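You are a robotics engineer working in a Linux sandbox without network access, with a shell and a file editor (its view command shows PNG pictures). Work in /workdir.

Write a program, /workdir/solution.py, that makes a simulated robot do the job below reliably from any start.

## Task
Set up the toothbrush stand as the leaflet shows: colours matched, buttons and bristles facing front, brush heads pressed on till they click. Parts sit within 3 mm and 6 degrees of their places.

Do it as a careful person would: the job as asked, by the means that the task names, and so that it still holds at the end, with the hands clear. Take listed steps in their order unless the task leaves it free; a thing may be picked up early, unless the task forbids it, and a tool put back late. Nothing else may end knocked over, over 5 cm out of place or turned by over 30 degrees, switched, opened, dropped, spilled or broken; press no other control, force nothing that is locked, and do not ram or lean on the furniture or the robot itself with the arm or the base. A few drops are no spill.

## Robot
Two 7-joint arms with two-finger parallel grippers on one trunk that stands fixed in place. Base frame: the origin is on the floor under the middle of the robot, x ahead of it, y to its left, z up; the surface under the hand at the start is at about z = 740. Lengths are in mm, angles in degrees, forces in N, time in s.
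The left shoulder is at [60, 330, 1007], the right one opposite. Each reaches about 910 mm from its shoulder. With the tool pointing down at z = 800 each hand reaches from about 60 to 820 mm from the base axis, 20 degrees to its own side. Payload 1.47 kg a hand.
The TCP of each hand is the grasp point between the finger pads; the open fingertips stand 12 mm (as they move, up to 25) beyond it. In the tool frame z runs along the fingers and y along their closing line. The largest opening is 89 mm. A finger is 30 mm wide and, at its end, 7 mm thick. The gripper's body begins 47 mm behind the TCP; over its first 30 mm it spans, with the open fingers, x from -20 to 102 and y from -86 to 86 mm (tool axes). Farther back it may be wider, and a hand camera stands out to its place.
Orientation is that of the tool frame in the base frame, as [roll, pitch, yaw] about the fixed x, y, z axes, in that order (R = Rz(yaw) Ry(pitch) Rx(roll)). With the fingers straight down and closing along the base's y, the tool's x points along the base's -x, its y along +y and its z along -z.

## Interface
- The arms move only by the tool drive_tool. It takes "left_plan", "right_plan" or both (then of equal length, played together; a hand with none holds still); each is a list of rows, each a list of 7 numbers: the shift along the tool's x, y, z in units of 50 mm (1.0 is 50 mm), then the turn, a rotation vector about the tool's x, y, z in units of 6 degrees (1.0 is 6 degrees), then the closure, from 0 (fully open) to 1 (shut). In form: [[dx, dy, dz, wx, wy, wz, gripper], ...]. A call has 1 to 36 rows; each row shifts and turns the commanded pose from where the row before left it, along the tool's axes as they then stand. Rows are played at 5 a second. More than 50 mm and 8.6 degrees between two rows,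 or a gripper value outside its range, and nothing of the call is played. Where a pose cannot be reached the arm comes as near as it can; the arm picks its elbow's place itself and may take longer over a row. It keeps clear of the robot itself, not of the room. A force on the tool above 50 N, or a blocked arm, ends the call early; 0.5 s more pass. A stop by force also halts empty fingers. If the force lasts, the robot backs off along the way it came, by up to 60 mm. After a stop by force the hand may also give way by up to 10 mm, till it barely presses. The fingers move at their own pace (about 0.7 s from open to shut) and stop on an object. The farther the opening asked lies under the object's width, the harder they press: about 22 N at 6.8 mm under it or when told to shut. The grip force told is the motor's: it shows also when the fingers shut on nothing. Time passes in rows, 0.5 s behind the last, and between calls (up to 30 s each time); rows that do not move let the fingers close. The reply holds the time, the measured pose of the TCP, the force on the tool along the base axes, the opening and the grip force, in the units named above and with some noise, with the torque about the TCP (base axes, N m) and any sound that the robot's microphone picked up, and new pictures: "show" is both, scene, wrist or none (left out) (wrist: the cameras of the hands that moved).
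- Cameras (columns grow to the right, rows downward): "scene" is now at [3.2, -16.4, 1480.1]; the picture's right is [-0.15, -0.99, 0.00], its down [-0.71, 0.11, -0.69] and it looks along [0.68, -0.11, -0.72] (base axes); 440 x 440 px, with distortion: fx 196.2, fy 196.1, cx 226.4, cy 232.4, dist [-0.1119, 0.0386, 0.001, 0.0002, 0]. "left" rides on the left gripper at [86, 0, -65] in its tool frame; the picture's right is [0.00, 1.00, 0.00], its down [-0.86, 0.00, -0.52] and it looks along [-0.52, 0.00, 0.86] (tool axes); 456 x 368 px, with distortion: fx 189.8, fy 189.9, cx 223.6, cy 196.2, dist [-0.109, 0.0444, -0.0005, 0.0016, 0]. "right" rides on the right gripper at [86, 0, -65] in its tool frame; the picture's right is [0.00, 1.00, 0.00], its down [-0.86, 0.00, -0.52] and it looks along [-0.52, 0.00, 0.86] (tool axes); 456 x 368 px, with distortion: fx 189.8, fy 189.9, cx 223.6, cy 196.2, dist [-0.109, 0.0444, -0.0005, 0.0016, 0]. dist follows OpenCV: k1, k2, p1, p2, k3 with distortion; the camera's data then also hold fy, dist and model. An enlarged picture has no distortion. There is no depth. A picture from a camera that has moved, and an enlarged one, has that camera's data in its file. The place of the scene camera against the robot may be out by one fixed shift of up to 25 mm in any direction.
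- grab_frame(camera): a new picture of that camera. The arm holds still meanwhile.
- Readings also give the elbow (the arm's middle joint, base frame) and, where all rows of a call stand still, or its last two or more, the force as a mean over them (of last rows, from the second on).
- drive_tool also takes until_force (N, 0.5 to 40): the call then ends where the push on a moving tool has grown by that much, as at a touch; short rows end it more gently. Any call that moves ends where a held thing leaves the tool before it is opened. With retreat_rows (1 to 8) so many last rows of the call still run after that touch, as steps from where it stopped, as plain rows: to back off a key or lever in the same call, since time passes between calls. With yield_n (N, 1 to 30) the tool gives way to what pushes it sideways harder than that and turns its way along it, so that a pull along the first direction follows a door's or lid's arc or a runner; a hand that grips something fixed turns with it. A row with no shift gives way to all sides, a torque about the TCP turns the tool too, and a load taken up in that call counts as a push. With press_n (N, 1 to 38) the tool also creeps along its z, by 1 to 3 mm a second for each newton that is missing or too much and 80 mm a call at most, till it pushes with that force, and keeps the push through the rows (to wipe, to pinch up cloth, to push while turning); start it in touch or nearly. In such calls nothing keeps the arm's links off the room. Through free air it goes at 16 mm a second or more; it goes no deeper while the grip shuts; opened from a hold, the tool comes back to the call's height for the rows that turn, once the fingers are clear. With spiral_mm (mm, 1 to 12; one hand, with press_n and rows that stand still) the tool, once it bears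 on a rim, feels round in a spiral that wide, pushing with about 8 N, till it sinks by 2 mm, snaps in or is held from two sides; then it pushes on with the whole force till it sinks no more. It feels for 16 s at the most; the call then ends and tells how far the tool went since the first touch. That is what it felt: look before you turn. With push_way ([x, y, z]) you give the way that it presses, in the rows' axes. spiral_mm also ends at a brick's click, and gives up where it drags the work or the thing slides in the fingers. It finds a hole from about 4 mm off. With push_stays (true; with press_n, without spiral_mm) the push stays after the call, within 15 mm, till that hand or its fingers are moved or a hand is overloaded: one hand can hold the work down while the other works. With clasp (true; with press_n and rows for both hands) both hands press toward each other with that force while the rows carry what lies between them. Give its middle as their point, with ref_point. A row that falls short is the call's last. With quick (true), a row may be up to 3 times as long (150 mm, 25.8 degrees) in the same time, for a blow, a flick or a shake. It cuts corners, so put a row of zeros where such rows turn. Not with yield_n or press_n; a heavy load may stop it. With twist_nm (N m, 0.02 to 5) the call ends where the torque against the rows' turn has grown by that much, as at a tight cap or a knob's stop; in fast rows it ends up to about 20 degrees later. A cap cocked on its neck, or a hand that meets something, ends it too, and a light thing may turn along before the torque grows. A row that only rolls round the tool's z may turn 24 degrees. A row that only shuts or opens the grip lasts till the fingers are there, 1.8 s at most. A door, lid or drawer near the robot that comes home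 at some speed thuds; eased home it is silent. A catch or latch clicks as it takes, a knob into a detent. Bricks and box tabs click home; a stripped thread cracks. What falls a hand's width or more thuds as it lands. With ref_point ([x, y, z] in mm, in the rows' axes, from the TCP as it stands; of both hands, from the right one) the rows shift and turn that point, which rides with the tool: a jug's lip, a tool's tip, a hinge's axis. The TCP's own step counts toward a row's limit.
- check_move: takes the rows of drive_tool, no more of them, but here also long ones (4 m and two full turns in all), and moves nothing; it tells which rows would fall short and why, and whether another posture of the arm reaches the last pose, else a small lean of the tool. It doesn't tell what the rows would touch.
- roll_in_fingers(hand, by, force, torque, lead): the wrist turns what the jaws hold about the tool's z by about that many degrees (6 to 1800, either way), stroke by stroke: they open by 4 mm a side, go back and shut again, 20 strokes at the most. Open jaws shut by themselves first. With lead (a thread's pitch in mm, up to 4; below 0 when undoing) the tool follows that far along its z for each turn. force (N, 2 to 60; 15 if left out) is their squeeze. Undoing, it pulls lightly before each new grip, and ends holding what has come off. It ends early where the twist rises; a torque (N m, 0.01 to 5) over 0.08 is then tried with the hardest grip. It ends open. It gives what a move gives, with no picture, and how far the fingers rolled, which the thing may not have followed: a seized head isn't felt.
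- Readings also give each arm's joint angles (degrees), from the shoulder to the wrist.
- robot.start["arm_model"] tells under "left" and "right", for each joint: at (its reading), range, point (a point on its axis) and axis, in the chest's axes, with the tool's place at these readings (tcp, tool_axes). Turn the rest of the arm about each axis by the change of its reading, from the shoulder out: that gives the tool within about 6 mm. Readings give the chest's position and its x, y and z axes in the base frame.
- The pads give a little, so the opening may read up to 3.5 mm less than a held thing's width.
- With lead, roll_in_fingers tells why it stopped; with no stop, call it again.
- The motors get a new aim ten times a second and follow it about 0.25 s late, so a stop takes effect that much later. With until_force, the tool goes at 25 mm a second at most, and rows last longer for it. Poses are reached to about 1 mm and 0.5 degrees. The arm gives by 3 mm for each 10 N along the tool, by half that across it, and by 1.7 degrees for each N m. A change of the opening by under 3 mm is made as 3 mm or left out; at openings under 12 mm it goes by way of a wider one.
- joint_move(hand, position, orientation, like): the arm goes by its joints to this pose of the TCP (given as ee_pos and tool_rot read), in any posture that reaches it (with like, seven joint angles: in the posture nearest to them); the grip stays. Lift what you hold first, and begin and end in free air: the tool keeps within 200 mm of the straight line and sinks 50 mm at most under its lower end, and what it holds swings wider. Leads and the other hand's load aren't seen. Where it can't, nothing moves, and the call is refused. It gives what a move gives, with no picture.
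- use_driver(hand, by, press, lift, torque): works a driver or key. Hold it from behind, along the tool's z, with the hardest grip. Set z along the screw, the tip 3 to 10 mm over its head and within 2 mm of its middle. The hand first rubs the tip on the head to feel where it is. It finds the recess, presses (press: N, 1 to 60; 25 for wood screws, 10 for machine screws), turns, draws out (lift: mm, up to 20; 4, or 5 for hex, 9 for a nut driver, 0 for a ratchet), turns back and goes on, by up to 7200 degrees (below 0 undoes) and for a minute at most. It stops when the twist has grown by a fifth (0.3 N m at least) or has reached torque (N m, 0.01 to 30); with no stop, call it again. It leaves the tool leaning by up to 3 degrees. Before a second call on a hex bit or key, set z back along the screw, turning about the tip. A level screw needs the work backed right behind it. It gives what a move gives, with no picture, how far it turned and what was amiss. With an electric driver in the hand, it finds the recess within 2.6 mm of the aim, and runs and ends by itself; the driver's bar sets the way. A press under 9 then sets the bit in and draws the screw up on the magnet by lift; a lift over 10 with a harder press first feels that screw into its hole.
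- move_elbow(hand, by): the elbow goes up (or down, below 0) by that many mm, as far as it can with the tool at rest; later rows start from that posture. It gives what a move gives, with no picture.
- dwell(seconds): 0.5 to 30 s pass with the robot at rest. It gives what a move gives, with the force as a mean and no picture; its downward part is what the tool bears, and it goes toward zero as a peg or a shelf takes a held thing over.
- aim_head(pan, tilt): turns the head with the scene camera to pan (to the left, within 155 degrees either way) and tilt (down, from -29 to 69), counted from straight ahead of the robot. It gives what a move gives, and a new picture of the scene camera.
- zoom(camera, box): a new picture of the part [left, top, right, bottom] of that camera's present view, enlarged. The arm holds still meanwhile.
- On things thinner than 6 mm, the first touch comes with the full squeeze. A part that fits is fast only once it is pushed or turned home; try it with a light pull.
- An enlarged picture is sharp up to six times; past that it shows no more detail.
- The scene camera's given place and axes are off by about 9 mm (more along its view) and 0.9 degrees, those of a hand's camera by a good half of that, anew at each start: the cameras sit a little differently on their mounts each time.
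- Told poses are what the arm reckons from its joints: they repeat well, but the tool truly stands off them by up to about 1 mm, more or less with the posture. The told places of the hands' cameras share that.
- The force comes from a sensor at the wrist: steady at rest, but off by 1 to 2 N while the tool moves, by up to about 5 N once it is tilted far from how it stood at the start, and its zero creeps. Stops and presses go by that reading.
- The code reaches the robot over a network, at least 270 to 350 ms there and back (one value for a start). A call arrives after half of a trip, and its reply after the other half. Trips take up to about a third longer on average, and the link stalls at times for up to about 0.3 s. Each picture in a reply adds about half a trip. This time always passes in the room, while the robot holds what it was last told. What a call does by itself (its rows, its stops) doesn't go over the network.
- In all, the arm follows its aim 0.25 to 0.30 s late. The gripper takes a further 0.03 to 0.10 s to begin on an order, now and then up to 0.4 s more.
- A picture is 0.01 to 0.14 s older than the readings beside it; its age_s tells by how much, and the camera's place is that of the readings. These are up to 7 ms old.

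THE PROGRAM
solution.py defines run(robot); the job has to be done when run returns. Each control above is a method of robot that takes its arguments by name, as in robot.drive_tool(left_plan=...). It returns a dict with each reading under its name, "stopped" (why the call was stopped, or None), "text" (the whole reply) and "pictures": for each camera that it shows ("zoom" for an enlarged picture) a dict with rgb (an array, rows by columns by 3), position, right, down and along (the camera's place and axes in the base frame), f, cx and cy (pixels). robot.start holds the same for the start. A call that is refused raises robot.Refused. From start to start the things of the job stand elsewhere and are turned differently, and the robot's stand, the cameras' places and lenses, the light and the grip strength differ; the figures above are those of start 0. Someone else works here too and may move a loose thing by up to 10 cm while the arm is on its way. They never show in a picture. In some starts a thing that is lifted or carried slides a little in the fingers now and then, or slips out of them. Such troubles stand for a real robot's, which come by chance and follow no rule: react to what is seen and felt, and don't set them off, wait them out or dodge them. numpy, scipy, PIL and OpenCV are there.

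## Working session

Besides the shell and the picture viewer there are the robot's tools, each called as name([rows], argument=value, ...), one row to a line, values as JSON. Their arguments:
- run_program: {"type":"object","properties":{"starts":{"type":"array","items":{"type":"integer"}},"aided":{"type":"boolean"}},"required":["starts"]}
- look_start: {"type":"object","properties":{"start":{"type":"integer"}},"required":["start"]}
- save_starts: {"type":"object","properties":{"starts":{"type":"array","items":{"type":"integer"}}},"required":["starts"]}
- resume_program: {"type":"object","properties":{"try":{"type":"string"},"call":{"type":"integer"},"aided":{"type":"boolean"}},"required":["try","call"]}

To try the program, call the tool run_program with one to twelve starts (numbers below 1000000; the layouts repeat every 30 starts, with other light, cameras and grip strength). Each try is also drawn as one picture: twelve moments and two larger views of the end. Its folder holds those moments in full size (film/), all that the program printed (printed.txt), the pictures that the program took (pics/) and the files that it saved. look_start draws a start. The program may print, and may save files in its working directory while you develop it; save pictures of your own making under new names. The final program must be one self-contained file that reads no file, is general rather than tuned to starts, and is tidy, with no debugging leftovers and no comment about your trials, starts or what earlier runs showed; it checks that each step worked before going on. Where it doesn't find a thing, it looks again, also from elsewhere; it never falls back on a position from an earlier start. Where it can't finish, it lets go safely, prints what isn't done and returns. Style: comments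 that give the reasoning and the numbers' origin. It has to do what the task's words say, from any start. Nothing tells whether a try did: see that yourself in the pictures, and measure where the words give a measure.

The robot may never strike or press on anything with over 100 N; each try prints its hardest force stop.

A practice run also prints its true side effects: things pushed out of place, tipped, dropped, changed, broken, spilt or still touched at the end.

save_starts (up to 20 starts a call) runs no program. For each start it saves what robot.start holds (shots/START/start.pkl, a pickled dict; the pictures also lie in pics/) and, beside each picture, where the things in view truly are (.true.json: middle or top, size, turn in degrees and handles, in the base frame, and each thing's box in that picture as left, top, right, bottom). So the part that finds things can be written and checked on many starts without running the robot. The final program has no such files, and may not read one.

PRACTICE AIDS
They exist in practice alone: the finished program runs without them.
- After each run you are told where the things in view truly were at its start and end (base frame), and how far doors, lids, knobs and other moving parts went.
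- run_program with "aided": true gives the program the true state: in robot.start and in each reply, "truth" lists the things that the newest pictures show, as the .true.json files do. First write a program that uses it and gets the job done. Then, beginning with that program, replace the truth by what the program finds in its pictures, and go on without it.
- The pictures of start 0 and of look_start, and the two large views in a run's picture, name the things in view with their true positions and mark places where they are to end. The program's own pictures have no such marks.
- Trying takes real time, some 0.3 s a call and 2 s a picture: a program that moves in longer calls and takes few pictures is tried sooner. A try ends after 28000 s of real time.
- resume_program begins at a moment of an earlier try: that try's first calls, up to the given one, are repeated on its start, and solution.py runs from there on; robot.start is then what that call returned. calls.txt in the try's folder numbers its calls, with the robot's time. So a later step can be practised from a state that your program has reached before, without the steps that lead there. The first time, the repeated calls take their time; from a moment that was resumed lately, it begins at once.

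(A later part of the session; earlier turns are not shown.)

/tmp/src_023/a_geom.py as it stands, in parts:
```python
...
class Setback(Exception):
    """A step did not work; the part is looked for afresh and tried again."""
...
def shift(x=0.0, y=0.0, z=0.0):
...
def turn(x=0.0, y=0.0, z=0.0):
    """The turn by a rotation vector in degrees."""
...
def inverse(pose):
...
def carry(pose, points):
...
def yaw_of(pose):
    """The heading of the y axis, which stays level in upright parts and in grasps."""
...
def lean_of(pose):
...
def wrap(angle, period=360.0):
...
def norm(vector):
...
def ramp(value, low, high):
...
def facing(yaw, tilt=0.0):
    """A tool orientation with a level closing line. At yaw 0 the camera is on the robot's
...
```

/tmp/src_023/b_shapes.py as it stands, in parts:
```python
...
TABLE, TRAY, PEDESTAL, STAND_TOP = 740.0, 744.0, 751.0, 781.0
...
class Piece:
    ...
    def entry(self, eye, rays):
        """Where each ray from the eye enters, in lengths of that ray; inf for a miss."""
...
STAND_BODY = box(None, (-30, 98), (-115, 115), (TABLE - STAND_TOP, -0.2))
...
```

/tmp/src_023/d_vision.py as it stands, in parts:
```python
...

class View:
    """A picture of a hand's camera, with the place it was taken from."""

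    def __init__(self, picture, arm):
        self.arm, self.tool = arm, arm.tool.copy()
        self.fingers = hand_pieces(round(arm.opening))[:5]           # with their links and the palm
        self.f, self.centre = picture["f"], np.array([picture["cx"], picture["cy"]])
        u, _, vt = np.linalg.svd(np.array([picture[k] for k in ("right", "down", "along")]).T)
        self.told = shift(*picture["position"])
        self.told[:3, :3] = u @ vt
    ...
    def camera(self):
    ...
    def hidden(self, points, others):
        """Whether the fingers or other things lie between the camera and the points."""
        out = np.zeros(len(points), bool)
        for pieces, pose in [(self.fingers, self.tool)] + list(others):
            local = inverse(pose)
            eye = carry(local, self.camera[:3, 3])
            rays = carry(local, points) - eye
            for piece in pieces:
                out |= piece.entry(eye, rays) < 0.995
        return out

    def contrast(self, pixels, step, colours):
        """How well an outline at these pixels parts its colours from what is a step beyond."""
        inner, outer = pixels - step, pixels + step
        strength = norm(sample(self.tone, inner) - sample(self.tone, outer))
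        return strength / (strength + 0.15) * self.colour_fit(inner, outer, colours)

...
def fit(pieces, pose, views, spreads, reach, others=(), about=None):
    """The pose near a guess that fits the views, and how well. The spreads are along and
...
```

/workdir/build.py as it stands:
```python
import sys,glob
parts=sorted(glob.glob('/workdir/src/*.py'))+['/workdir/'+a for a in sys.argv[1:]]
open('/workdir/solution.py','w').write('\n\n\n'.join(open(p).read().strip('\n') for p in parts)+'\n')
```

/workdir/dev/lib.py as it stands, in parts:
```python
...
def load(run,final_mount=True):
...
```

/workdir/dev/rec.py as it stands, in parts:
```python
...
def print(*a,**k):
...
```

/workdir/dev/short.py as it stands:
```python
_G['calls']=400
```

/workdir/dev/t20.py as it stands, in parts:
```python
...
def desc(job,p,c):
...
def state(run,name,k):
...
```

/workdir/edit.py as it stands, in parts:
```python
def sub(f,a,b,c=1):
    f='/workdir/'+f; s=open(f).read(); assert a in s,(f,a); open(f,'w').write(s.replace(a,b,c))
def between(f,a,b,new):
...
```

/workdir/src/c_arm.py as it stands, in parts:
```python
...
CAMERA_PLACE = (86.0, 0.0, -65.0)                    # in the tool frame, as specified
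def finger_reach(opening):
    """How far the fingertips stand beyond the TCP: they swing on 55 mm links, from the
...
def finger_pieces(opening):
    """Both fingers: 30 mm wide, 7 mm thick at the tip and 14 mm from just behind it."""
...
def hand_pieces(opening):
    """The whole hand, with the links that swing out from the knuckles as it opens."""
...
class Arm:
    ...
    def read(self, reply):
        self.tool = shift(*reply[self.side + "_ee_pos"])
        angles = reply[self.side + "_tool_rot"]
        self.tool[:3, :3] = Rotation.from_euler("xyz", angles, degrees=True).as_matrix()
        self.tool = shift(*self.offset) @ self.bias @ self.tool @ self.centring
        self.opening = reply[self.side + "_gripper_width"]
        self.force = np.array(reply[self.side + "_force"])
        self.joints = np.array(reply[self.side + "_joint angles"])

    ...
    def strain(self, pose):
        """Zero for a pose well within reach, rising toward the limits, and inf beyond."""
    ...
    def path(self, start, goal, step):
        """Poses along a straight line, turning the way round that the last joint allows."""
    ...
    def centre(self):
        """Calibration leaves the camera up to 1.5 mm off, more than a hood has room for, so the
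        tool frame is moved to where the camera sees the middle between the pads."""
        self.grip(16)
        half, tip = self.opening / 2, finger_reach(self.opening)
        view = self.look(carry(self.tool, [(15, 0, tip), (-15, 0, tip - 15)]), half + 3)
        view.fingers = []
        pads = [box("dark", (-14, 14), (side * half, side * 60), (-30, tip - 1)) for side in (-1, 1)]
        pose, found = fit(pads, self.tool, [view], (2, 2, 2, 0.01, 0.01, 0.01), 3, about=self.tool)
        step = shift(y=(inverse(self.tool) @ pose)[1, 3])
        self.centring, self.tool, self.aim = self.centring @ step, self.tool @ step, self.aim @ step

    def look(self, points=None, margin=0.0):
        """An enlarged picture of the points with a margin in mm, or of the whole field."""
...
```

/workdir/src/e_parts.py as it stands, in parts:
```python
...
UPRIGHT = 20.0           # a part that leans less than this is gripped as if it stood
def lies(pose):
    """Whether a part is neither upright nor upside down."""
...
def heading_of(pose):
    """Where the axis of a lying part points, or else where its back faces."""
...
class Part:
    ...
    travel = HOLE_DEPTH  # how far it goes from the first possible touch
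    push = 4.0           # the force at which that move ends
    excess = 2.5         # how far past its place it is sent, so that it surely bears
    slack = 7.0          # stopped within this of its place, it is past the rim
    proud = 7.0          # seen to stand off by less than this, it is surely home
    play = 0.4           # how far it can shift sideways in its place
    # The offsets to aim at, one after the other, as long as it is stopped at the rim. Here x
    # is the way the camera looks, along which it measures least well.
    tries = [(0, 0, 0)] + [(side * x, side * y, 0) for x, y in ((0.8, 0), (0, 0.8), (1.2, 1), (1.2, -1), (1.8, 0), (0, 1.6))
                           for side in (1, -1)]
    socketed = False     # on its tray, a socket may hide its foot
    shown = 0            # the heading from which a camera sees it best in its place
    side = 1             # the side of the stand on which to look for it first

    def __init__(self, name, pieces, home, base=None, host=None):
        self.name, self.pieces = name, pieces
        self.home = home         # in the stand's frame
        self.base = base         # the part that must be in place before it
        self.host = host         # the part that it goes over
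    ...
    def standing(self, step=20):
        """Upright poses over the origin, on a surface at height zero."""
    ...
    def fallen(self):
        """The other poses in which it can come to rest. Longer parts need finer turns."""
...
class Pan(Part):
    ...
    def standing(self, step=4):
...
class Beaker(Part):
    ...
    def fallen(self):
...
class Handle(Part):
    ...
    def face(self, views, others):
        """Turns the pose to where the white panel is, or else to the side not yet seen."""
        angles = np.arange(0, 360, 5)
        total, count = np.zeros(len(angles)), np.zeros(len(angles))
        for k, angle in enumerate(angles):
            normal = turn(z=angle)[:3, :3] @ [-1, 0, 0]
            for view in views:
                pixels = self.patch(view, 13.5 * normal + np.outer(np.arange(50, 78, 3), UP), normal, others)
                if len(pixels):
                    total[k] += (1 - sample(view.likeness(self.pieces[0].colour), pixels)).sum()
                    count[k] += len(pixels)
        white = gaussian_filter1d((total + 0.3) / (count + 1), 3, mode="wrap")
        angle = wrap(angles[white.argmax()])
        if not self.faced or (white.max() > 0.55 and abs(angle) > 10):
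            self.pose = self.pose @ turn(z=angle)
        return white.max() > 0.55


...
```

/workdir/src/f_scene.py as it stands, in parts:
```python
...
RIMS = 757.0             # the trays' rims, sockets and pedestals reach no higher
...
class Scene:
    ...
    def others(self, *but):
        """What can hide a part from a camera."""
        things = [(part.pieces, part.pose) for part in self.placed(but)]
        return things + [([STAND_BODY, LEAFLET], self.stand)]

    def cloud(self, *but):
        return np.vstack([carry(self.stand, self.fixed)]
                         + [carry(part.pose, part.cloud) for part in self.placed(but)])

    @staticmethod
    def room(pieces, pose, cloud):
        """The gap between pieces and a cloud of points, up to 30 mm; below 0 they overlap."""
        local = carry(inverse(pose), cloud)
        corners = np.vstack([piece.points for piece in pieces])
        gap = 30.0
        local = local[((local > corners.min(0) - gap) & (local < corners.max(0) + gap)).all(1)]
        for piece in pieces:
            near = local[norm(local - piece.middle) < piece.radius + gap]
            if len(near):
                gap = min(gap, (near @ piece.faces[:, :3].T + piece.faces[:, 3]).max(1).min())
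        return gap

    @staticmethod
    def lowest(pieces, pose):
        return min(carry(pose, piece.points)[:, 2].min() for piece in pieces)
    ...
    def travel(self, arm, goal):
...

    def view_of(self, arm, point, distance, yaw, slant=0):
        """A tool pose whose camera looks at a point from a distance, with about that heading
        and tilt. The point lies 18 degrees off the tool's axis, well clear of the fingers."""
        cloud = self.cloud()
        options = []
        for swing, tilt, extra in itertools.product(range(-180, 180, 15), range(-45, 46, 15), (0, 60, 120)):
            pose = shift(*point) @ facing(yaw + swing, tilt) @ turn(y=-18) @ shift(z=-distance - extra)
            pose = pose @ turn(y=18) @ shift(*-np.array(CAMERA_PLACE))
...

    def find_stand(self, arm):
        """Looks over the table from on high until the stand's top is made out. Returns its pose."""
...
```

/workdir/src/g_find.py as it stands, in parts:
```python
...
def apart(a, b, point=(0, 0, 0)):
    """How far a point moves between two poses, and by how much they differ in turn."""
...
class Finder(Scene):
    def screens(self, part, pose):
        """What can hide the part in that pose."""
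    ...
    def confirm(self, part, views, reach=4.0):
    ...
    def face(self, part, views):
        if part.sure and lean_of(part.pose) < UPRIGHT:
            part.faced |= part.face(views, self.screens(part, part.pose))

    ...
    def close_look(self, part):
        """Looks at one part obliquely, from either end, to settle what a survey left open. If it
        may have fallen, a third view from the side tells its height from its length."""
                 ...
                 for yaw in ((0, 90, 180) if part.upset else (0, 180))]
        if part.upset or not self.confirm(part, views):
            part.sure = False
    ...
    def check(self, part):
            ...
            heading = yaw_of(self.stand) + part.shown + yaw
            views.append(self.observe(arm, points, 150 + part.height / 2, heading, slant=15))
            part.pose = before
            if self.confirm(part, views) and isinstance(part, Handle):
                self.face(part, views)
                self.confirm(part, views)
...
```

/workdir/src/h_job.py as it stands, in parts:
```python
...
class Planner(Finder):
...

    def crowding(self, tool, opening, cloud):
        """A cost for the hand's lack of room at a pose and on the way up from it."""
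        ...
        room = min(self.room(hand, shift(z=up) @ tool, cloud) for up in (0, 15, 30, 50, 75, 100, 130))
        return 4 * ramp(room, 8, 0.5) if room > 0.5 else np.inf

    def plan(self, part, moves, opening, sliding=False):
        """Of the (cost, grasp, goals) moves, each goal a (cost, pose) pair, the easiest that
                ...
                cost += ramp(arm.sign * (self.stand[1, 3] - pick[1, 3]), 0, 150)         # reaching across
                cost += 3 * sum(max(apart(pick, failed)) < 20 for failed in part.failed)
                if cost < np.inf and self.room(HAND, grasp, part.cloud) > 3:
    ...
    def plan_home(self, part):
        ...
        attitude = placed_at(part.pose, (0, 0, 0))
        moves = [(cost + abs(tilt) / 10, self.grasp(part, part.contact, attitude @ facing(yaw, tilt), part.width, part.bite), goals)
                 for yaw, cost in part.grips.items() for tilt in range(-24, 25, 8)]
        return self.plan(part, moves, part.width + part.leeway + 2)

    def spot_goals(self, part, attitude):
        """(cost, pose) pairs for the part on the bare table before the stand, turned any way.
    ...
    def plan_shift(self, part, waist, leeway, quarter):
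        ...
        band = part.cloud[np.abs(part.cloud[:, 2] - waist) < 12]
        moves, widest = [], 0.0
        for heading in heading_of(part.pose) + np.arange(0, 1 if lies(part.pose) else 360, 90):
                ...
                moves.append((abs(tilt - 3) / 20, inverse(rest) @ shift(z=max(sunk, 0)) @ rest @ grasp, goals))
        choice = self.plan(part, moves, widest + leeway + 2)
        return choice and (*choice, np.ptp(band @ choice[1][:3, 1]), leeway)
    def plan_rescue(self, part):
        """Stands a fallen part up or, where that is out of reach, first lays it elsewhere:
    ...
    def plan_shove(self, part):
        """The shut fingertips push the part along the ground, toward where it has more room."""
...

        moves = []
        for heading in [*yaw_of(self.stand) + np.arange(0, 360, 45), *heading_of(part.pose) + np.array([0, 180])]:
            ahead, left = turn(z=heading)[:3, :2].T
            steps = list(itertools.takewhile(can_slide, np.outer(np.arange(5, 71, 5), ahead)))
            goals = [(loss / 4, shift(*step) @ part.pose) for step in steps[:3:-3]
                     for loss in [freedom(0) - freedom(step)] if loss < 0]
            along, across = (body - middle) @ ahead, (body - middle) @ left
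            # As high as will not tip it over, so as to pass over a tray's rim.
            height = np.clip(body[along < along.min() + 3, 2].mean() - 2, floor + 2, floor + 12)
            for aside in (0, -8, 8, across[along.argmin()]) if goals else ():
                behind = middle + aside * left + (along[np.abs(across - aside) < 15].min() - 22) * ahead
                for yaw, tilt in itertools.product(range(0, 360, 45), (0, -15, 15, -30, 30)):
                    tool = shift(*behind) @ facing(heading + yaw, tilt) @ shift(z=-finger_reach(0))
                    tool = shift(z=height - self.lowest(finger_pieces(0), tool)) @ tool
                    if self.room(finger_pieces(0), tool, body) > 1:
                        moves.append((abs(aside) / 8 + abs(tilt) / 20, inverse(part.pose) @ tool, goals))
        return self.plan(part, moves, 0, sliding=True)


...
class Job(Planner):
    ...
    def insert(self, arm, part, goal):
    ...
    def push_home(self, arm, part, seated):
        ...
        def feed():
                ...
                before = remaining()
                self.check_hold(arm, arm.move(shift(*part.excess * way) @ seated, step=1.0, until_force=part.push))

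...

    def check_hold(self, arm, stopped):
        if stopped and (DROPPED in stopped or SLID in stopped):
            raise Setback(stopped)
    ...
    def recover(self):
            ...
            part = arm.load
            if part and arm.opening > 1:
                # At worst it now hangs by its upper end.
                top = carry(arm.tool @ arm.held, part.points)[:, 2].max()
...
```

```bash
cd /workdir; cp -r src /tmp/src_024; cat edit.py; export OMP_NUM_THREADS=1; (cd dev; python3 plansim.py 0,1,2,3,4,5,6,7,8,9,10,11,12,13,14 > /tmp/plans_before.txt); cat > /tmp/e.py <<'E'
import sys; sys.path.insert(0,'/workdir')
from edit import *
V,P,F,G,H='src/d_vision.py','src/e_parts.py','src/f_scene.py','src/g_find.py','src/h_job.py'
sub(V,'''class View:
''','''def screened(eye, points, things):
    """Whether any of the (pieces, pose) things lies between an eye and the points."""
    out = np.zeros(len(points), bool)
    for pieces, pose in things:
        local = inverse(pose)
        start = carry(local, eye)
        rays = carry(local, points) - start
        for piece in pieces:
            out |= piece.entry(start, rays) < 0.995
    return out


class View:
''')
between(V,'''        """Whether the fingers or other things lie between the camera''','''    def contrast(''','''        return screened(self.camera[:3, 3], points, [(self.fingers, self.tool), *others])

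''')
sub(P,'''        angle = wrap(angles[white.argmax()])
''','''        angle = wrap(angles[white.argmax()])
        self.faced &= white[0] > 0.15            # else the supposed front is in view and has no panel
''')
between(F,'''    def view_of(''','''    def find_stand(''','''    def view_of(self, arm, point, distance, yaw, slant=0, part=None):
        """A tool pose whose camera looks at a point from a distance, with about that heading
        and tilt, and so that little hides the part, if one is given. The point lies 18
        degrees off the tool's axis, well clear of the fingers."""
        cloud, hand = self.cloud(), hand_pieces(round(arm.opening))
        options = []
        for swing, tilt, extra in itertools.product(range(-180, 180, 15), range(-45, 46, 15), (0, 60, 120)):
            pose = shift(*point) @ facing(yaw + swing, tilt) @ turn(y=-18) @ shift(z=-distance - extra)
            pose = pose @ turn(y=18) @ shift(*-np.array(CAMERA_PLACE))
            options.append((arm.strain(pose) + abs(swing) / 30 + abs(tilt - slant) / 30 + extra / 60, pose))
        best, choice = np.inf, None
        for cost, pose in sorted(options, key=lambda option: option[0]):
            if cost < best and self.lowest(hand, pose) > RIMS + 25 and all(
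                    self.room(hand, shift(z=up) @ pose, cloud) > 15 for up in (0, 40, 80, 120)):
                if part:
                    surface = carry(part.pose, part.cloud)
                    cost += 4 * screened(carry(pose, CAMERA_PLACE), surface, self.others(part)).mean()
                if cost < best:
                    best, choice = cost, pose
        if choice is None:
            raise Setback("no place to look from")
        return choice

    def observe(self, arm, points, distance, yaw, slant=0, margin=10.0, part=None):
        points = np.array(points, float)
        self.travel(arm, self.view_of(arm, (points.min(0) + points.max(0)) / 2, distance, yaw, slant, part))
        return arm.look(points, margin)

''')
between(G,'''        """Looks at one part obliquely''','''        if part.upset or not self.confirm(part, views):''','''        """Looks at one part obliquely to settle what a survey left open: from either end, and
        from the side, which tells its height from its length."""
        points = carry(part.pose, part.points)
        arm = self.arms[int(points[0, 1] > 0)]
        views = [self.observe(arm, points, 150 + part.height / 2, heading_of(part.pose) + yaw, 15, 20, part)
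                 for yaw in (0, 90, 180)]
''')
sub(G,'''            views.append(self.observe(arm, points, 150 + part.height / 2, heading, slant=15))
            part.pose = before
''','''            part.pose = before
            views.append(self.observe(arm, points, 150 + part.height / 2, heading, slant=15, part=part))
''')
sub(G,'''            part.faced |= part.face(views, self.screens(part, part.pose))''','''            part.faced = part.face(views, self.screens(part, part.pose)) or part.faced''')
sub(H,'''    def crowding(''','''    @staticmethod
    def bites(part, grasp, width):
        """Whether about the part's whole width lies between the pads, 2.5 mm or more from their ends."""
        x, y, z = carry(inverse(grasp), part.cloud).T
        between = y[(np.abs(x) < 14) & (z < finger_reach(width) - 2.5)]
        return len(between) > 0 and np.ptp(between) > 0.8 * width

    def crowding(''')
sub(H,'''        return 4 * ramp(room, 8, 0.5) if room > 0.5 else np.inf''','''        return 4 * ramp(room, 8, 0.5) if room > 2 else np.inf''')
sub(H,'''cost += 3 * sum(max(apart''','''cost += 6 * sum(max(apart''')
between(H,'''        moves = [(cost + abs(tilt) / 10''','''        return self.plan(part, moves, part.width + part.leeway + 2)''','''        moves = []
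        for (yaw, cost), tilt in itertools.product(part.grips.items(), range(-24, 25, 8)):
            grasp = self.grasp(part, part.contact, attitude @ facing(yaw, tilt), part.width, part.bite)
            if self.bites(part, grasp, part.width):
                moves.append((cost + abs(tilt) / 10, grasp, goals))
''')
between(H,'''        moves, widest = [], 0.0''','''        choice = self.plan(part, moves, widest''','''        tilts = np.arange(-16, 17, 8) * (1 if quarter else 2)
        # Beside a wall, a part on its end may have to be taken with the edges of the pads.
        asides = (0,) if quarter or lies(part.pose) else (0, -8, 8)
        spins = (0,) if lies(part.pose) else range(0, 360 if quarter else 180, 90 if part.period else 30)
        moves, widest = [], 0.0
        for heading in heading_of(part.pose) + np.array(spins):
            closing = turn(z=heading)[:3, 1]
            goals = self.spot_goals(part, turn(*-angle * closing) @ attitude)
            rest, width = goals[0][1], np.ptp(carry(attitude, band) @ closing)
            widest = max(widest, width)
            for tilt, flip, aside in itertools.product(tilts, (0, 180), asides):
                tool = facing(heading, tilt + (45 - angle) * quarter) @ turn(z=flip) @ shift(x=aside)
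                grasp = self.grasp(part, (0, 0, waist), tool, width, 9.0)
                # After the turn the fingers must not reach below the part either.
                sunk = TABLE + 0.7 - self.lowest(finger_pieces(width), rest @ grasp)
                grasp = inverse(rest) @ shift(z=max(sunk, 0)) @ rest @ grasp
                if self.bites(part, grasp, width):
                    moves.append((abs(tilt - 3) / 20 + abs(aside) / 8, grasp, goals))
''')
between(H,'''            # As high as will not tip it over''','''        return self.plan(part, moves, 0, sliding=True)''','''            # As high as will not tip it over, so as to pass over a tray's rim.
            height = np.clip(body[along < along.min() + 3, 2].mean() - 2, floor + 1.5, floor + 12)
            for aside in (0, -8, 8, across[along.argmin()]) if goals else ():
                behind = middle + aside * left + (along[np.abs(across - aside) < 15].min() - 22) * ahead
                for yaw, lean in itertools.product(range(0, 360, 45), leans):
                    tool = shift(*behind) @ facing(heading + yaw) @ turn(*lean) @ shift(z=-finger_reach(0))
                    tool = shift(z=height - self.lowest(fingers, tool)) @ tool
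                    # Clear of the part at first, the fingers must run well into it further on.
                    if self.room(fingers, tool, body) > 1 and self.room(fingers, shift(*25 * ahead) @ tool, body) < -2:
                        moves.append((abs(aside) / 8 + norm(lean) / 20, inverse(part.pose) @ tool, goals))
''')
sub(H,'''        moves = []
        for heading in [*yaw_of(self.stand)''','''        leans = [(0, 0)] + [side * np.array(lean) for lean in ((0, 15), (0, 30), (20, 0), (35, 0)) for side in (-1, 1)]
        fingers, moves = finger_pieces(0), []
        for heading in [*yaw_of(self.stand)''')
E
python3 /tmp/e.py; cd dev; python3 plansim.py 0,1,2,3,4,5,6,7,8,9,10,11,12,13,14 > /tmp/plans_after.txt; python3 - <<'E'
for a,b in zip(open('/tmp/plans_before.txt'),open('/tmp/plans_after.txt')):
    for x,y in zip(a.split('|'),b.split('|')):
        if x!=y: print(a[:2],x.strip(),'->',y.strip())
E
```

```text
def sub(f,a,b,c=1):
    f='/workdir/'+f; s=open(f).read(); assert a in s,(f,a); open(f,'w').write(s.replace(a,b,c))
def between(f,a,b,new):
    f='/workdir/'+f; s=open(f).read(); i=s.index(a); j=s.index(b,i) if b else len(s); open(f,'w').write(s[:i]+new+s[j:])
```

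```bash
cd /workdir/dev; export OMP_NUM_THREADS=1; cat > t30.py <<'E'
from t20 import *
run,name,who,N=sys.argv[1],sys.argv[2],int(sys.argv[3]),int(sys.argv[4])
job=state(run,name,0); p=job.parts[who]; rng=np.random.default_rng(1)
for a in job.arms: a.tool=a.aim=a.park.copy()
cases=[(-43,81,740)] if who==7 else []
while len(cases)<N:
    x,y=rng.uniform(-65,110),rng.uniform(-150,150)
    on=-25<x<93 and abs(y)<110
    if on and rng.random()<.75: continue
    cases.append((x,y,781 if on else 740))
for c in cases:
    for _ in range(30):
        rests=p.standing() if isinstance(p,Ring) or (isinstance(p,Hood) and rng.random()<.2) else p.fallen()
        p.pose=job.stand@shift(c[0],c[1],c[2]-781)@rests[rng.integers(len(rests))]; p.sure=True
        if job.room(p.pieces,p.pose,job.cloud(p))>0 and job.room([STAND_BODY],job.stand,carry(p.pose,p.cloud))>-.1: break
    else: continue
    out=[]; t=time.time()
    for step in range(5):
        if lean_of(p.pose)<UPRIGHT and job.plan_home(p): out.append('home'); break
        r=job.plan_rescue(p)
        if r: out.append('rescue '+desc(job,p,r)); break
        s=job.plan_shove(p)
        if not s: out.append('NONE'); break
        p.pose=s[2]; out.append('shove %s lean%.0f'%(np.round(carry(inverse(job.stand)@p.pose,p.middle))[:2],180-lean_of(p.pose@s[1])))
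    print(np.round(c),' > '.join(out),'%.0fs'%(time.time()-t),flush=True)
E
(timeout 560 python3 t30.py 024_start36 'green name ring' 7 30 > /tmp/a.txt 2>&1 &  timeout 560 python3 t30.py 024_start33 'pink hood' 14 30 > /tmp/b.txt 2>&1; wait); cat /tmp/a.txt; echo; cat /tmp/b.txt
```

```text
[-43  81 740] shove [-43. 141.] lean35 > home 15s
[ 25. 135. 740.] shove [ 65. 135.] lean20 > shove [ 40. 135.] lean20 > NONE 44s
[-40. 135. 740.] home 1s
[-10. -23. 781.] shove [-39.   5.] lean35 > home 34s
[-42. -29. 740.] NONE 20s
[107. 138. 740.] shove [124. 121.] lean15 > home 8s
[-37. 141. 740.] home 0s
[  96. -138.  740.] home 0s
[ 78.  55. 781.] NONE 17s
[ -32. -126.  740.] home 1s
[ 85. 108. 781.] home 1s
[ 48.  66. 781.] NONE 16s
[ 76. 139. 740.] shove [116. 139.] lean30 > home 9s
[-61.  52. 740.] home 2s
[-54.  98. 740.] home 1s
[   4. -148.  740.] home 0s
[ 30. -91. 781.] shove [  69. -130.] lean20 > home 19s
[-42. -37. 740.] NONE 16s
[-46. -89. 740.] rescue right grasp z14 yaw -0 tilt 0 goal [-105.   -0.  -38.] lean 0 [18. 12.] 2s
[ 36. 142. 740.] home 1s
[ 39. 125. 740.] NONE 15s

[ 25. 135. 740.] rescue left grasp z20 yaw 90 tilt 53 goal [-105.    0.  -29.] lean 0 [19. 12.] 0s
[-40. 135. 740.] home 0s
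[-10. -23. 781.] shove [  4. -43.] lean35 > NONE 43s
[-42. -29. 740.] NONE 18s
[107. 138. 740.] rescue left grasp z14 yaw 18 tilt 0 goal [-105.  -50.  -33.] lean 90 [19. 12.] 1s
[-37. 141. 740.] rescue left grasp z20 yaw 54 tilt 53 goal [-105.  -50.  -29.] lean 0 [16. 12.] 1s
[  96. -138.  740.] home 0s
[ 78.  55. 781.] NONE 15s
[ -32. -126.  740.] shove [ -87. -126.] lean20 > rescue right grasp z14 yaw -36 tilt 0 goal [-135.    0.  -32.] lean 90 [16. 12.] 15s
[ 85. 108. 781.] shove [117.  85.] lean30 > shove [117.  60.] lean30 > shove [117. 130.] lean0 > NONE 38s
[ 48.  66. 781.] NONE 9s
[ 76. 139. 740.] rescue left grasp z20 yaw 108 tilt 53 goal [-105.  -50.  -29.] lean 0 [16. 12.] 1s
[-61.  52. 740.] rescue left grasp z21 yaw 36 tilt 37 goal [-135.    0.  -29.] lean 0 [19. 12.] 2s
[-54.  98. 740.] shove [-54. 138.] lean20 > rescue left grasp z13 yaw -72 tilt 16 goal [-135.    0.  -32.] lean 90 [16. 12.] 18s
[   4. -148.  740.] home 0s
[ 30. -91. 781.] NONE 14s
[-42. -37. 740.] NONE 20s
[-46. -89. 740.] shove [ -46. -139.] lean35 > rescue right grasp z20 yaw -126 tilt 53 goal [-105.    0.  -29.] lean 0 [16. 12.] 17s
[ 36. 142. 740.] home 0s
[ 39. 125. 740.] shove [ 79. 125.] lean35 > shove [134. 125.] lean30 > home 39s
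```

```bash
cd /workdir; python3 - <<'E'
import pickle
d=pickle.load(open('/workdir/runs/024_start36/rec.pkl','rb'))
print([(s[0],s[1]) for s in d['states']][6:])
E
echo "_G['calls']=1500" > dev/short.py; python3 resume.py 024_start36 'green name ring#1' dev/short.py
```

```text
[('blue handle', 232), ('green name ring', 277), ('pink name ring', 430), ('blue name ring', 477), ("pink handle's brush head", 505), ("blue handle's brush head", 532), ('pink hood', 562), ('blue hood', 677), ('green name ring', 763), ('green name ring', 890)]
green name ring call 763
```

resume_program(try="024_start36", call=763, aided=true)

```text
start 36: the program ran to its end; ended at 2046 s after 268 calls; force stops 0; side effects: none; picture: runs/025_start36/film.png
truly, at the start (base frame, mm): toothbrush handle middle [615.0, 355.0, 821.0], turned -115.0 degrees; name ring middle [415.0, 275.0, 754.0], turned -90.0 degrees; bristle hood middle [540.0, 399.0, 756.0], turned 104.0 degrees; toothbrush handle middle [615.0, 275.0, 821.0], turned -75.0 degrees; name ring middle [415.0, 435.0, 754.0], turned -90.0 degrees; bristle hood middle [491.0, 274.0, 756.0], turned -131.0 degrees; toothbrush handle middle [615.0, 435.0, 821.0], turned -60.0 degrees; name ring middle [415.0, 355.0, 754.0], turned -90.0 degrees; bristle hood middle [477.0, 435.0, 756.0], turned -90.0 degrees; drip pan middle [430.0, -214.0, 751.0], turned -96.0 degrees; mint paste tube middle [589.0, -151.0, 806.0], turned -96.0 degrees; sand timer middle [524.0, -166.0, 787.0], turned 97.0 degrees; rinsing beaker middle [523.0, -283.0, 782.0], turned 17.0 degrees; click-on brush head middle [543.0, 435.0, 780.0], turned -90.0 degrees; click-on brush head middle [543.0, 355.0, 780.0], turned -90.0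 degrees; click-on brush head middle [543.0, 275.0, 780.0], turned -90.0 degrees
truly, at the end (base frame, mm): toothbrush handle middle [527.0, 137.0, 840.0], turned -90.0 degrees; name ring middle [527.0, 137.0, 896.0], turned -103.0 degrees; bristle hood middle [523.0, 136.0, 961.0], turned 91.0 degrees; toothbrush handle middle [526.0, 65.0, 840.0], turned -90.0 degrees; name ring middle [526.0, 65.0, 896.0], turned -135.0 degrees; bristle hood middle [523.0, 64.0, 961.0], turned -90.0 degrees; toothbrush handle middle [526.0, -7.0, 840.0], turned -89.0 degrees; name ring middle [525.0, -7.0, 895.0], turned 170.0 degrees; bristle hood middle [522.0, -6.0, 961.0], turned -89.0 degrees; drip pan middle [517.0, 66.0, 753.0], turned -90.0 degrees; mint paste tube middle [591.0, 151.0, 826.0], turned -89.0 degrees; sand timer middle [591.0, 92.0, 806.0], turned 119.0 degrees; rinsing beaker middle [591.0, 11.0, 819.0], turned 46.0 degrees; click-on brush head middle [525.0, 137.0, 934.0], turned -90.0 degrees; click-on brush head middle [524.0, 65.0, 934.0], turned -90.0 degrees; click-on brush head middle [524.0, -7.0, 934.0], turned -91.0 degrees
The toothbrush stand is set up.
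```

```bash
cd /workdir/dev; python3 sm.py 025; grep -n "PRINT\|shove\|VERDICT" ../runs/025_start36/log.txt | cut -c1-160
```

```text
025_start36 1030 gring:cRUVRcRScRUVRcRUVRcRUVRcR gring:UVRcp ghood:pR || VERDICT OK
21:  PRINT green name ring: no grip suits both its place and its seat
31:    > shove green name ring left
54:  PRINT green name ring: it is no longer where it was
89:  PRINT green name ring: no grip suits both its place and its seat
100:    > shove green name ring right
125:  PRINT green name ring: no grip suits both its place and its seat
135:    > shove green name ring left
139:    < shove RAISED Setback('the fingers met something')
141:  PRINT green name ring: the fingers met something
167:  PRINT green name ring: no grip suits both its place and its seat
177:    > shove green name ring left
181:    < shove RAISED Setback('the fingers met something')
183:  PRINT green name ring: the fingers met something
207:  PRINT green name ring: no grip suits both its place and its seat
362:    > shove green name ring left
697:PRINT The toothbrush stand is set up.
698:VERDICT OK
```

```bash
cd /workdir/runs; grep -n "< plan \|#.*until\|< confirm\|PRINT\|look_at_stand v\|view" 025_start36/log.txt | sed -n 1,84p | cut -c1-190 | grep -v "view"; grep -n "view" 025_start36/log.txt | head -40 | awk '{printf "%s:%s ",$1,$3}'
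```

```text
17:    < confirm True pose [482.13 144.32 741.22  -0.    -0.01   0.  ] yaw 0.0 f0.94 mine-true [-0.87 -0.68  0.72] dyaw 19.0 tilt 0 
21:  PRINT green name ring: no grip suits both its place and its seat
30:    < plan (left,[ -15.76  -31.19   25.37 -107.26  107.32  -33.83],[482.17 204.32 741.22  -0.    -0.01   0.  ])  cpu 11.0
33:      # 777 t 1464.8 drive l 3 {'until_force': 6} [466.7 113.8 795.3] F [ 0.5  0.  -0.3] w 0.0  
35:      # 780 t 1468.5 drive l 7 {'until_force': 4} [466.6 114.8 766. ] F [0.4 0.1 0.2] w 0.0  
36:      # 781 t 1473.4 drive l 20 {'until_force': 4} [466.5 174.3 766.1] F [ 0.4 -0.2 -0.1] w 0.0  
54:  PRINT green name ring: it is no longer where it was
67:      < confirm True pose [543.93 273.9  744.67   0.    -0.01  -1.13] yaw -1.1 f0.77 mine-true [ 0.12 -1.06  0.57] dyaw -1.1 tilt 0 
85:    < confirm True pose [486.65 155.67 740.91   0.    -0.01   0.  ] yaw 0.0 f0.87 mine-true [-0.35 -0.33  0.41] dyaw 37.0 tilt 0 
89:  PRINT green name ring: no grip suits both its place and its seat
99:    < plan (right,[-15.76 -31.19  25.37 107.32 107.25  33.81],[486.68 205.67 740.91   0.    -0.01   0.  ])  cpu 12.4
102:      # 816 t 1572.2 drive r 3 {'until_force': 6} [471.2 124.7 795.5] F [0.8 0.4 1.6] w 0.0  
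104:      # 819 t 1576.1 drive r 7 {'until_force': 4} [470.9 124.9 767.1] F [0.5 0.4 1.4] w 0.0  
105:      # 820 t 1580.4 drive r 17 {'until_force': 4} [470.7 176.6 767.6] F [0.4 0.  1.7] w 0.0  
121:    < confirm True pose [485.41 178.77 740.91  -0.    -0.     0.  ] yaw 0.0 f0.99 mine-true [-0.59 -1.23  0.41] dyaw 37.0 tilt 0 
125:  PRINT green name ring: no grip suits both its place and its seat
134:    < plan (left,[   8.26   27.85   26.67 -116.37  116.44  -20.53],[435.89 129.31 740.91  -0.    -0.     0.  ])  cpu 15.6
138:      # 838 t 1640.3 drive l 7 {'until_force': 4} [494.1 207.9 775.1] F [-0.5  0.1  1.3] w 0.0 stopped in row 7  
141:  PRINT green name ring: the fingers met something
162:    < confirm True pose [485.24 178.73 741.18  -0.    -0.    -0.  ] yaw -0.0 f0.94 mine-true [-0.76 -1.27  0.68] dyaw 37.0 tilt 0 
167:  PRINT green name ring: no grip suits both its place and its seat
176:    < plan (left,[  8.26  27.85  26.67 116.44 116.37  20.52],[446.33 139.86 741.18  -0.    -0.    -0.  ])  cpu 17.4
180:      # 857 t 1708.3 drive l 7 {'until_force': 4} [494.5 206.8 775. ] F [0.1 0.4 0.5] w 0.0 stopped in row 7  
183:  PRINT green name ring: the fingers met something
202:    < confirm True pose [485.32 178.81 740.81  -0.    -0.    -0.  ] yaw -0.0 f0.92 mine-true [-0.68 -1.19  0.31] dyaw 37.0 tilt 0 
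207:  PRINT green name ring: no grip suits both its place and its seat
217:    < confirm True pose [525.62  -8.09 763.47  -0.23   0.01  -1.94] yaw -1.9 f0.85 mine-true [-0.81 -1.77  0.47] dyaw -1.9 tilt 0 
220:    < confirm True pose [525.62  -8.09 763.47  -0.23   0.01  -1.97] yaw -2.0 f0.85 mine-true [-0.81 -1.77  0.47] dyaw -2.0 tilt 0 
231:    < confirm True pose [525.6   -7.96 763.2   -0.28   0.    -2.27] yaw -2.3 f0.84 mine-true [-0.84 -1.57  0.2 ] dyaw -2.3 tilt 0 
234:    < confirm True pose [525.6   -7.97 763.2   -0.28   0.    -2.32] yaw -2.3 f0.84 mine-true [-0.84 -1.57  0.2 ] dyaw -2.3 tilt 0 
245:    < confirm True pose [497.22  65.13 746.31  -0.01  -0.    -0.22] yaw -0.2 f1.00 mine-true [ 0.22 -0.94  0.31] dyaw -0.2 tilt 0 
256:    < confirm True pose [589.61 149.62 763.23  -0.15  -0.03   0.56] yaw 0.6 f0.92 mine-true [-1.42 -1.21 -0.27] dyaw -0.4 tilt 0 
267:    < confirm True pose [589.72  89.94 763.61  -0.16   0.03  14.63] yaw 14.6 f0.91 mine-true [-1.27 -1.94  0.61] dyaw 165.6 tilt 0 
278:    < confirm True pose [589.8   10.02 781.37  -0.     0.04  29.8 ] yaw 29.8 f0.68 mine-true [-1.17 -0.97 -0.13] dyaw -106.2 tilt 0 
289:    < confirm True pose [525.61  -8.02 763.49  -0.26   0.01  -2.13] yaw -2.1 f0.84 mine-true [-0.82 -1.65  0.48] dyaw -2.1 tilt 0 
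292:    < confirm True pose [525.61  -8.01 763.49  -0.26   0.01  -2.1 ] yaw -2.1 f0.84 mine-true [-0.82 -1.65  0.49] dyaw -2.1 tilt 0 
303:    < confirm True pose [525.59  63.8  763.11  -0.12  -0.01  -0.49] yaw -0.5 f0.95 mine-true [-0.88 -1.03  0.11] dyaw -0.5 tilt 0 
306:    < confirm True pose [525.59  63.8  763.11  -0.12  -0.01  -0.51] yaw -0.5 f0.95 mine-true [-0.88 -1.03  0.11] dyaw -0.5 tilt 0 
317:    < confirm True pose [525.7  135.83 763.31  -0.11   0.01  -0.24] yaw -0.2 f0.88 mine-true [-1.74 -1.01  0.31] dyaw -0.2 tilt 0 
320:    < confirm True pose [525.7  135.83 763.31  -0.11   0.01  -0.23] yaw -0.2 f0.88 mine-true [-1.74 -1.01  0.31] dyaw -0.2 tilt 0 
4::0 6::1 8::2 42::3 44::4 46::5 60::6 62::7 64::8 72::9 74::10 76::11 112::12 114::13 116::14 146::15 151::16 153::17 189::18 191::19 193::20 211:>:green 214::21 225:>:green 228::22 239:>:drip 242::23 250:>:paste 253::24 261:>:sand 264::25 272:>:beaker 275::26 283:>:green 286::27 297:>:pink 300::28 311:>:blue 314::29 325:>:green 
```

```bash
cd /workdir; cat > /tmp/e.py <<'E'
import sys; sys.path.insert(0,'/workdir')
from edit import *
V,P,F,G,H,A='src/d_vision.py','src/e_parts.py','src/f_scene.py','src/g_find.py','src/h_job.py','src/c_arm.py'
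sub(H,'''        options = []
        for arm in self.arms:
            for index''','''        failed = [tool @ turn(z=flip) for tool in part.failed for flip in (0, 180)]
        options = []
        for arm in self.arms:
            for index''')
sub(H,'''max(apart(pick, failed)) < 20 for failed in part.failed)''','''max(apart(pick, tool)) < 20 for tool in failed)''')
sub(A,'''        self.force = np.array(reply[self.side + "_force"])
''','')
E
python3 /tmp/e.py; python3 build.py; awk 'length>115{print FILENAME": "FNR": "length}' src/*.py; python3 - <<'E'
import re,ast,collections
s=open('/workdir/solution.py').read(); t=ast.parse(s)
c=collections.Counter(re.findall(r'[A-Za-z_]\w*',re.sub(r'#.*','',s)))
names=set()
for n in ast.walk(t):
    if isinstance(n,(ast.FunctionDef,ast.ClassDef)): names.add(n.name)
    if isinstance(n,ast.Name) and isinstance(n.ctx,ast.Store): names.add(n.id)
    if isinstance(n,ast.Attribute) and isinstance(n.ctx,ast.Store): names.add(n.attr)
    if isinstance(n,ast.alias): names.add(n.asname or n.name)
print([n for n in names if c[n]<2])
for f in ast.walk(t):
    if isinstance(f,ast.FunctionDef):
        st={n.id for n in ast.walk(f) if isinstance(n,ast.Name) and isinstance(n.ctx,ast.Store)}|{a.arg for a in f.args.args}
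        ld={n.id for n in ast.walk(f) if isinstance(n,ast.Name) and isinstance(n.ctx,ast.Load)}
        u=st-ld-{'_','self'}
        if u: print(f.name,u)
E
cat build.py
```

```text
src/b_shapes.py: 77: 116
src/e_parts.py: 44: 124
src/f_scene.py: 81: 117
src/g_find.py: 124: 118
src/h_job.py: 74: 116
src/h_job.py: 158: 119
src/h_job.py: 174: 119
[]
centre {'found'}
end_up {'others', 'views'}
end_up {'others'}
check_hold {'arm'}
import sys,glob
parts=sorted(glob.glob('/workdir/src/*.py'))+['/workdir/'+a for a in sys.argv[1:]]
open('/workdir/solution.py','w').write('\n\n\n'.join(open(p).read().strip('\n') for p in parts)+'\n')
```

```bash
cd /workdir; cat > /tmp/e.py <<'E'
import sys; sys.path.insert(0,'/workdir')
from edit import *
V,P,F,G,H,A='src/d_vision.py','src/e_parts.py','src/f_scene.py','src/g_find.py','src/h_job.py','src/c_arm.py'
sub(A,'''        pose, found = fit(pads,''','''        pose, _ = fit(pads,''')
sub(P,'''    tries = [(0, 0, 0)] + [(side * x, side * y, 0) for x, y in ((0.8, 0), (0, 0.8), (1.2, 1), (1.2, -1), (1.8, 0), (0, 1.6))
                           for side in (1, -1)]''','''    tries = [(0, 0, 0)] + [(side * x, side * y, 0)
                           for x, y in ((0.8, 0), (0, 0.8), (1.2, 1), (1.2, -1), (1.8, 0), (0, 1.6))
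                           for side in (1, -1)]''')
sub(H,'''    def check_hold(self, arm, stopped):
''','''    @staticmethod
    def check_hold(stopped):
        """A move that feels for a touch may be stopped by it, but not by losing the part."""
''')
sub(H,'self.check_hold(arm, ','self.check_hold(',9)
sub(H,'''            if part and arm.opening > 1:
''','''            if part and arm.opening > 1 and not part.latched:
''')
E
python3 /tmp/e.py; python3 build.py dev/rec.py; python3 -c "import ast;ast.parse(open('solution.py').read())"
```

```text
(no output)
```

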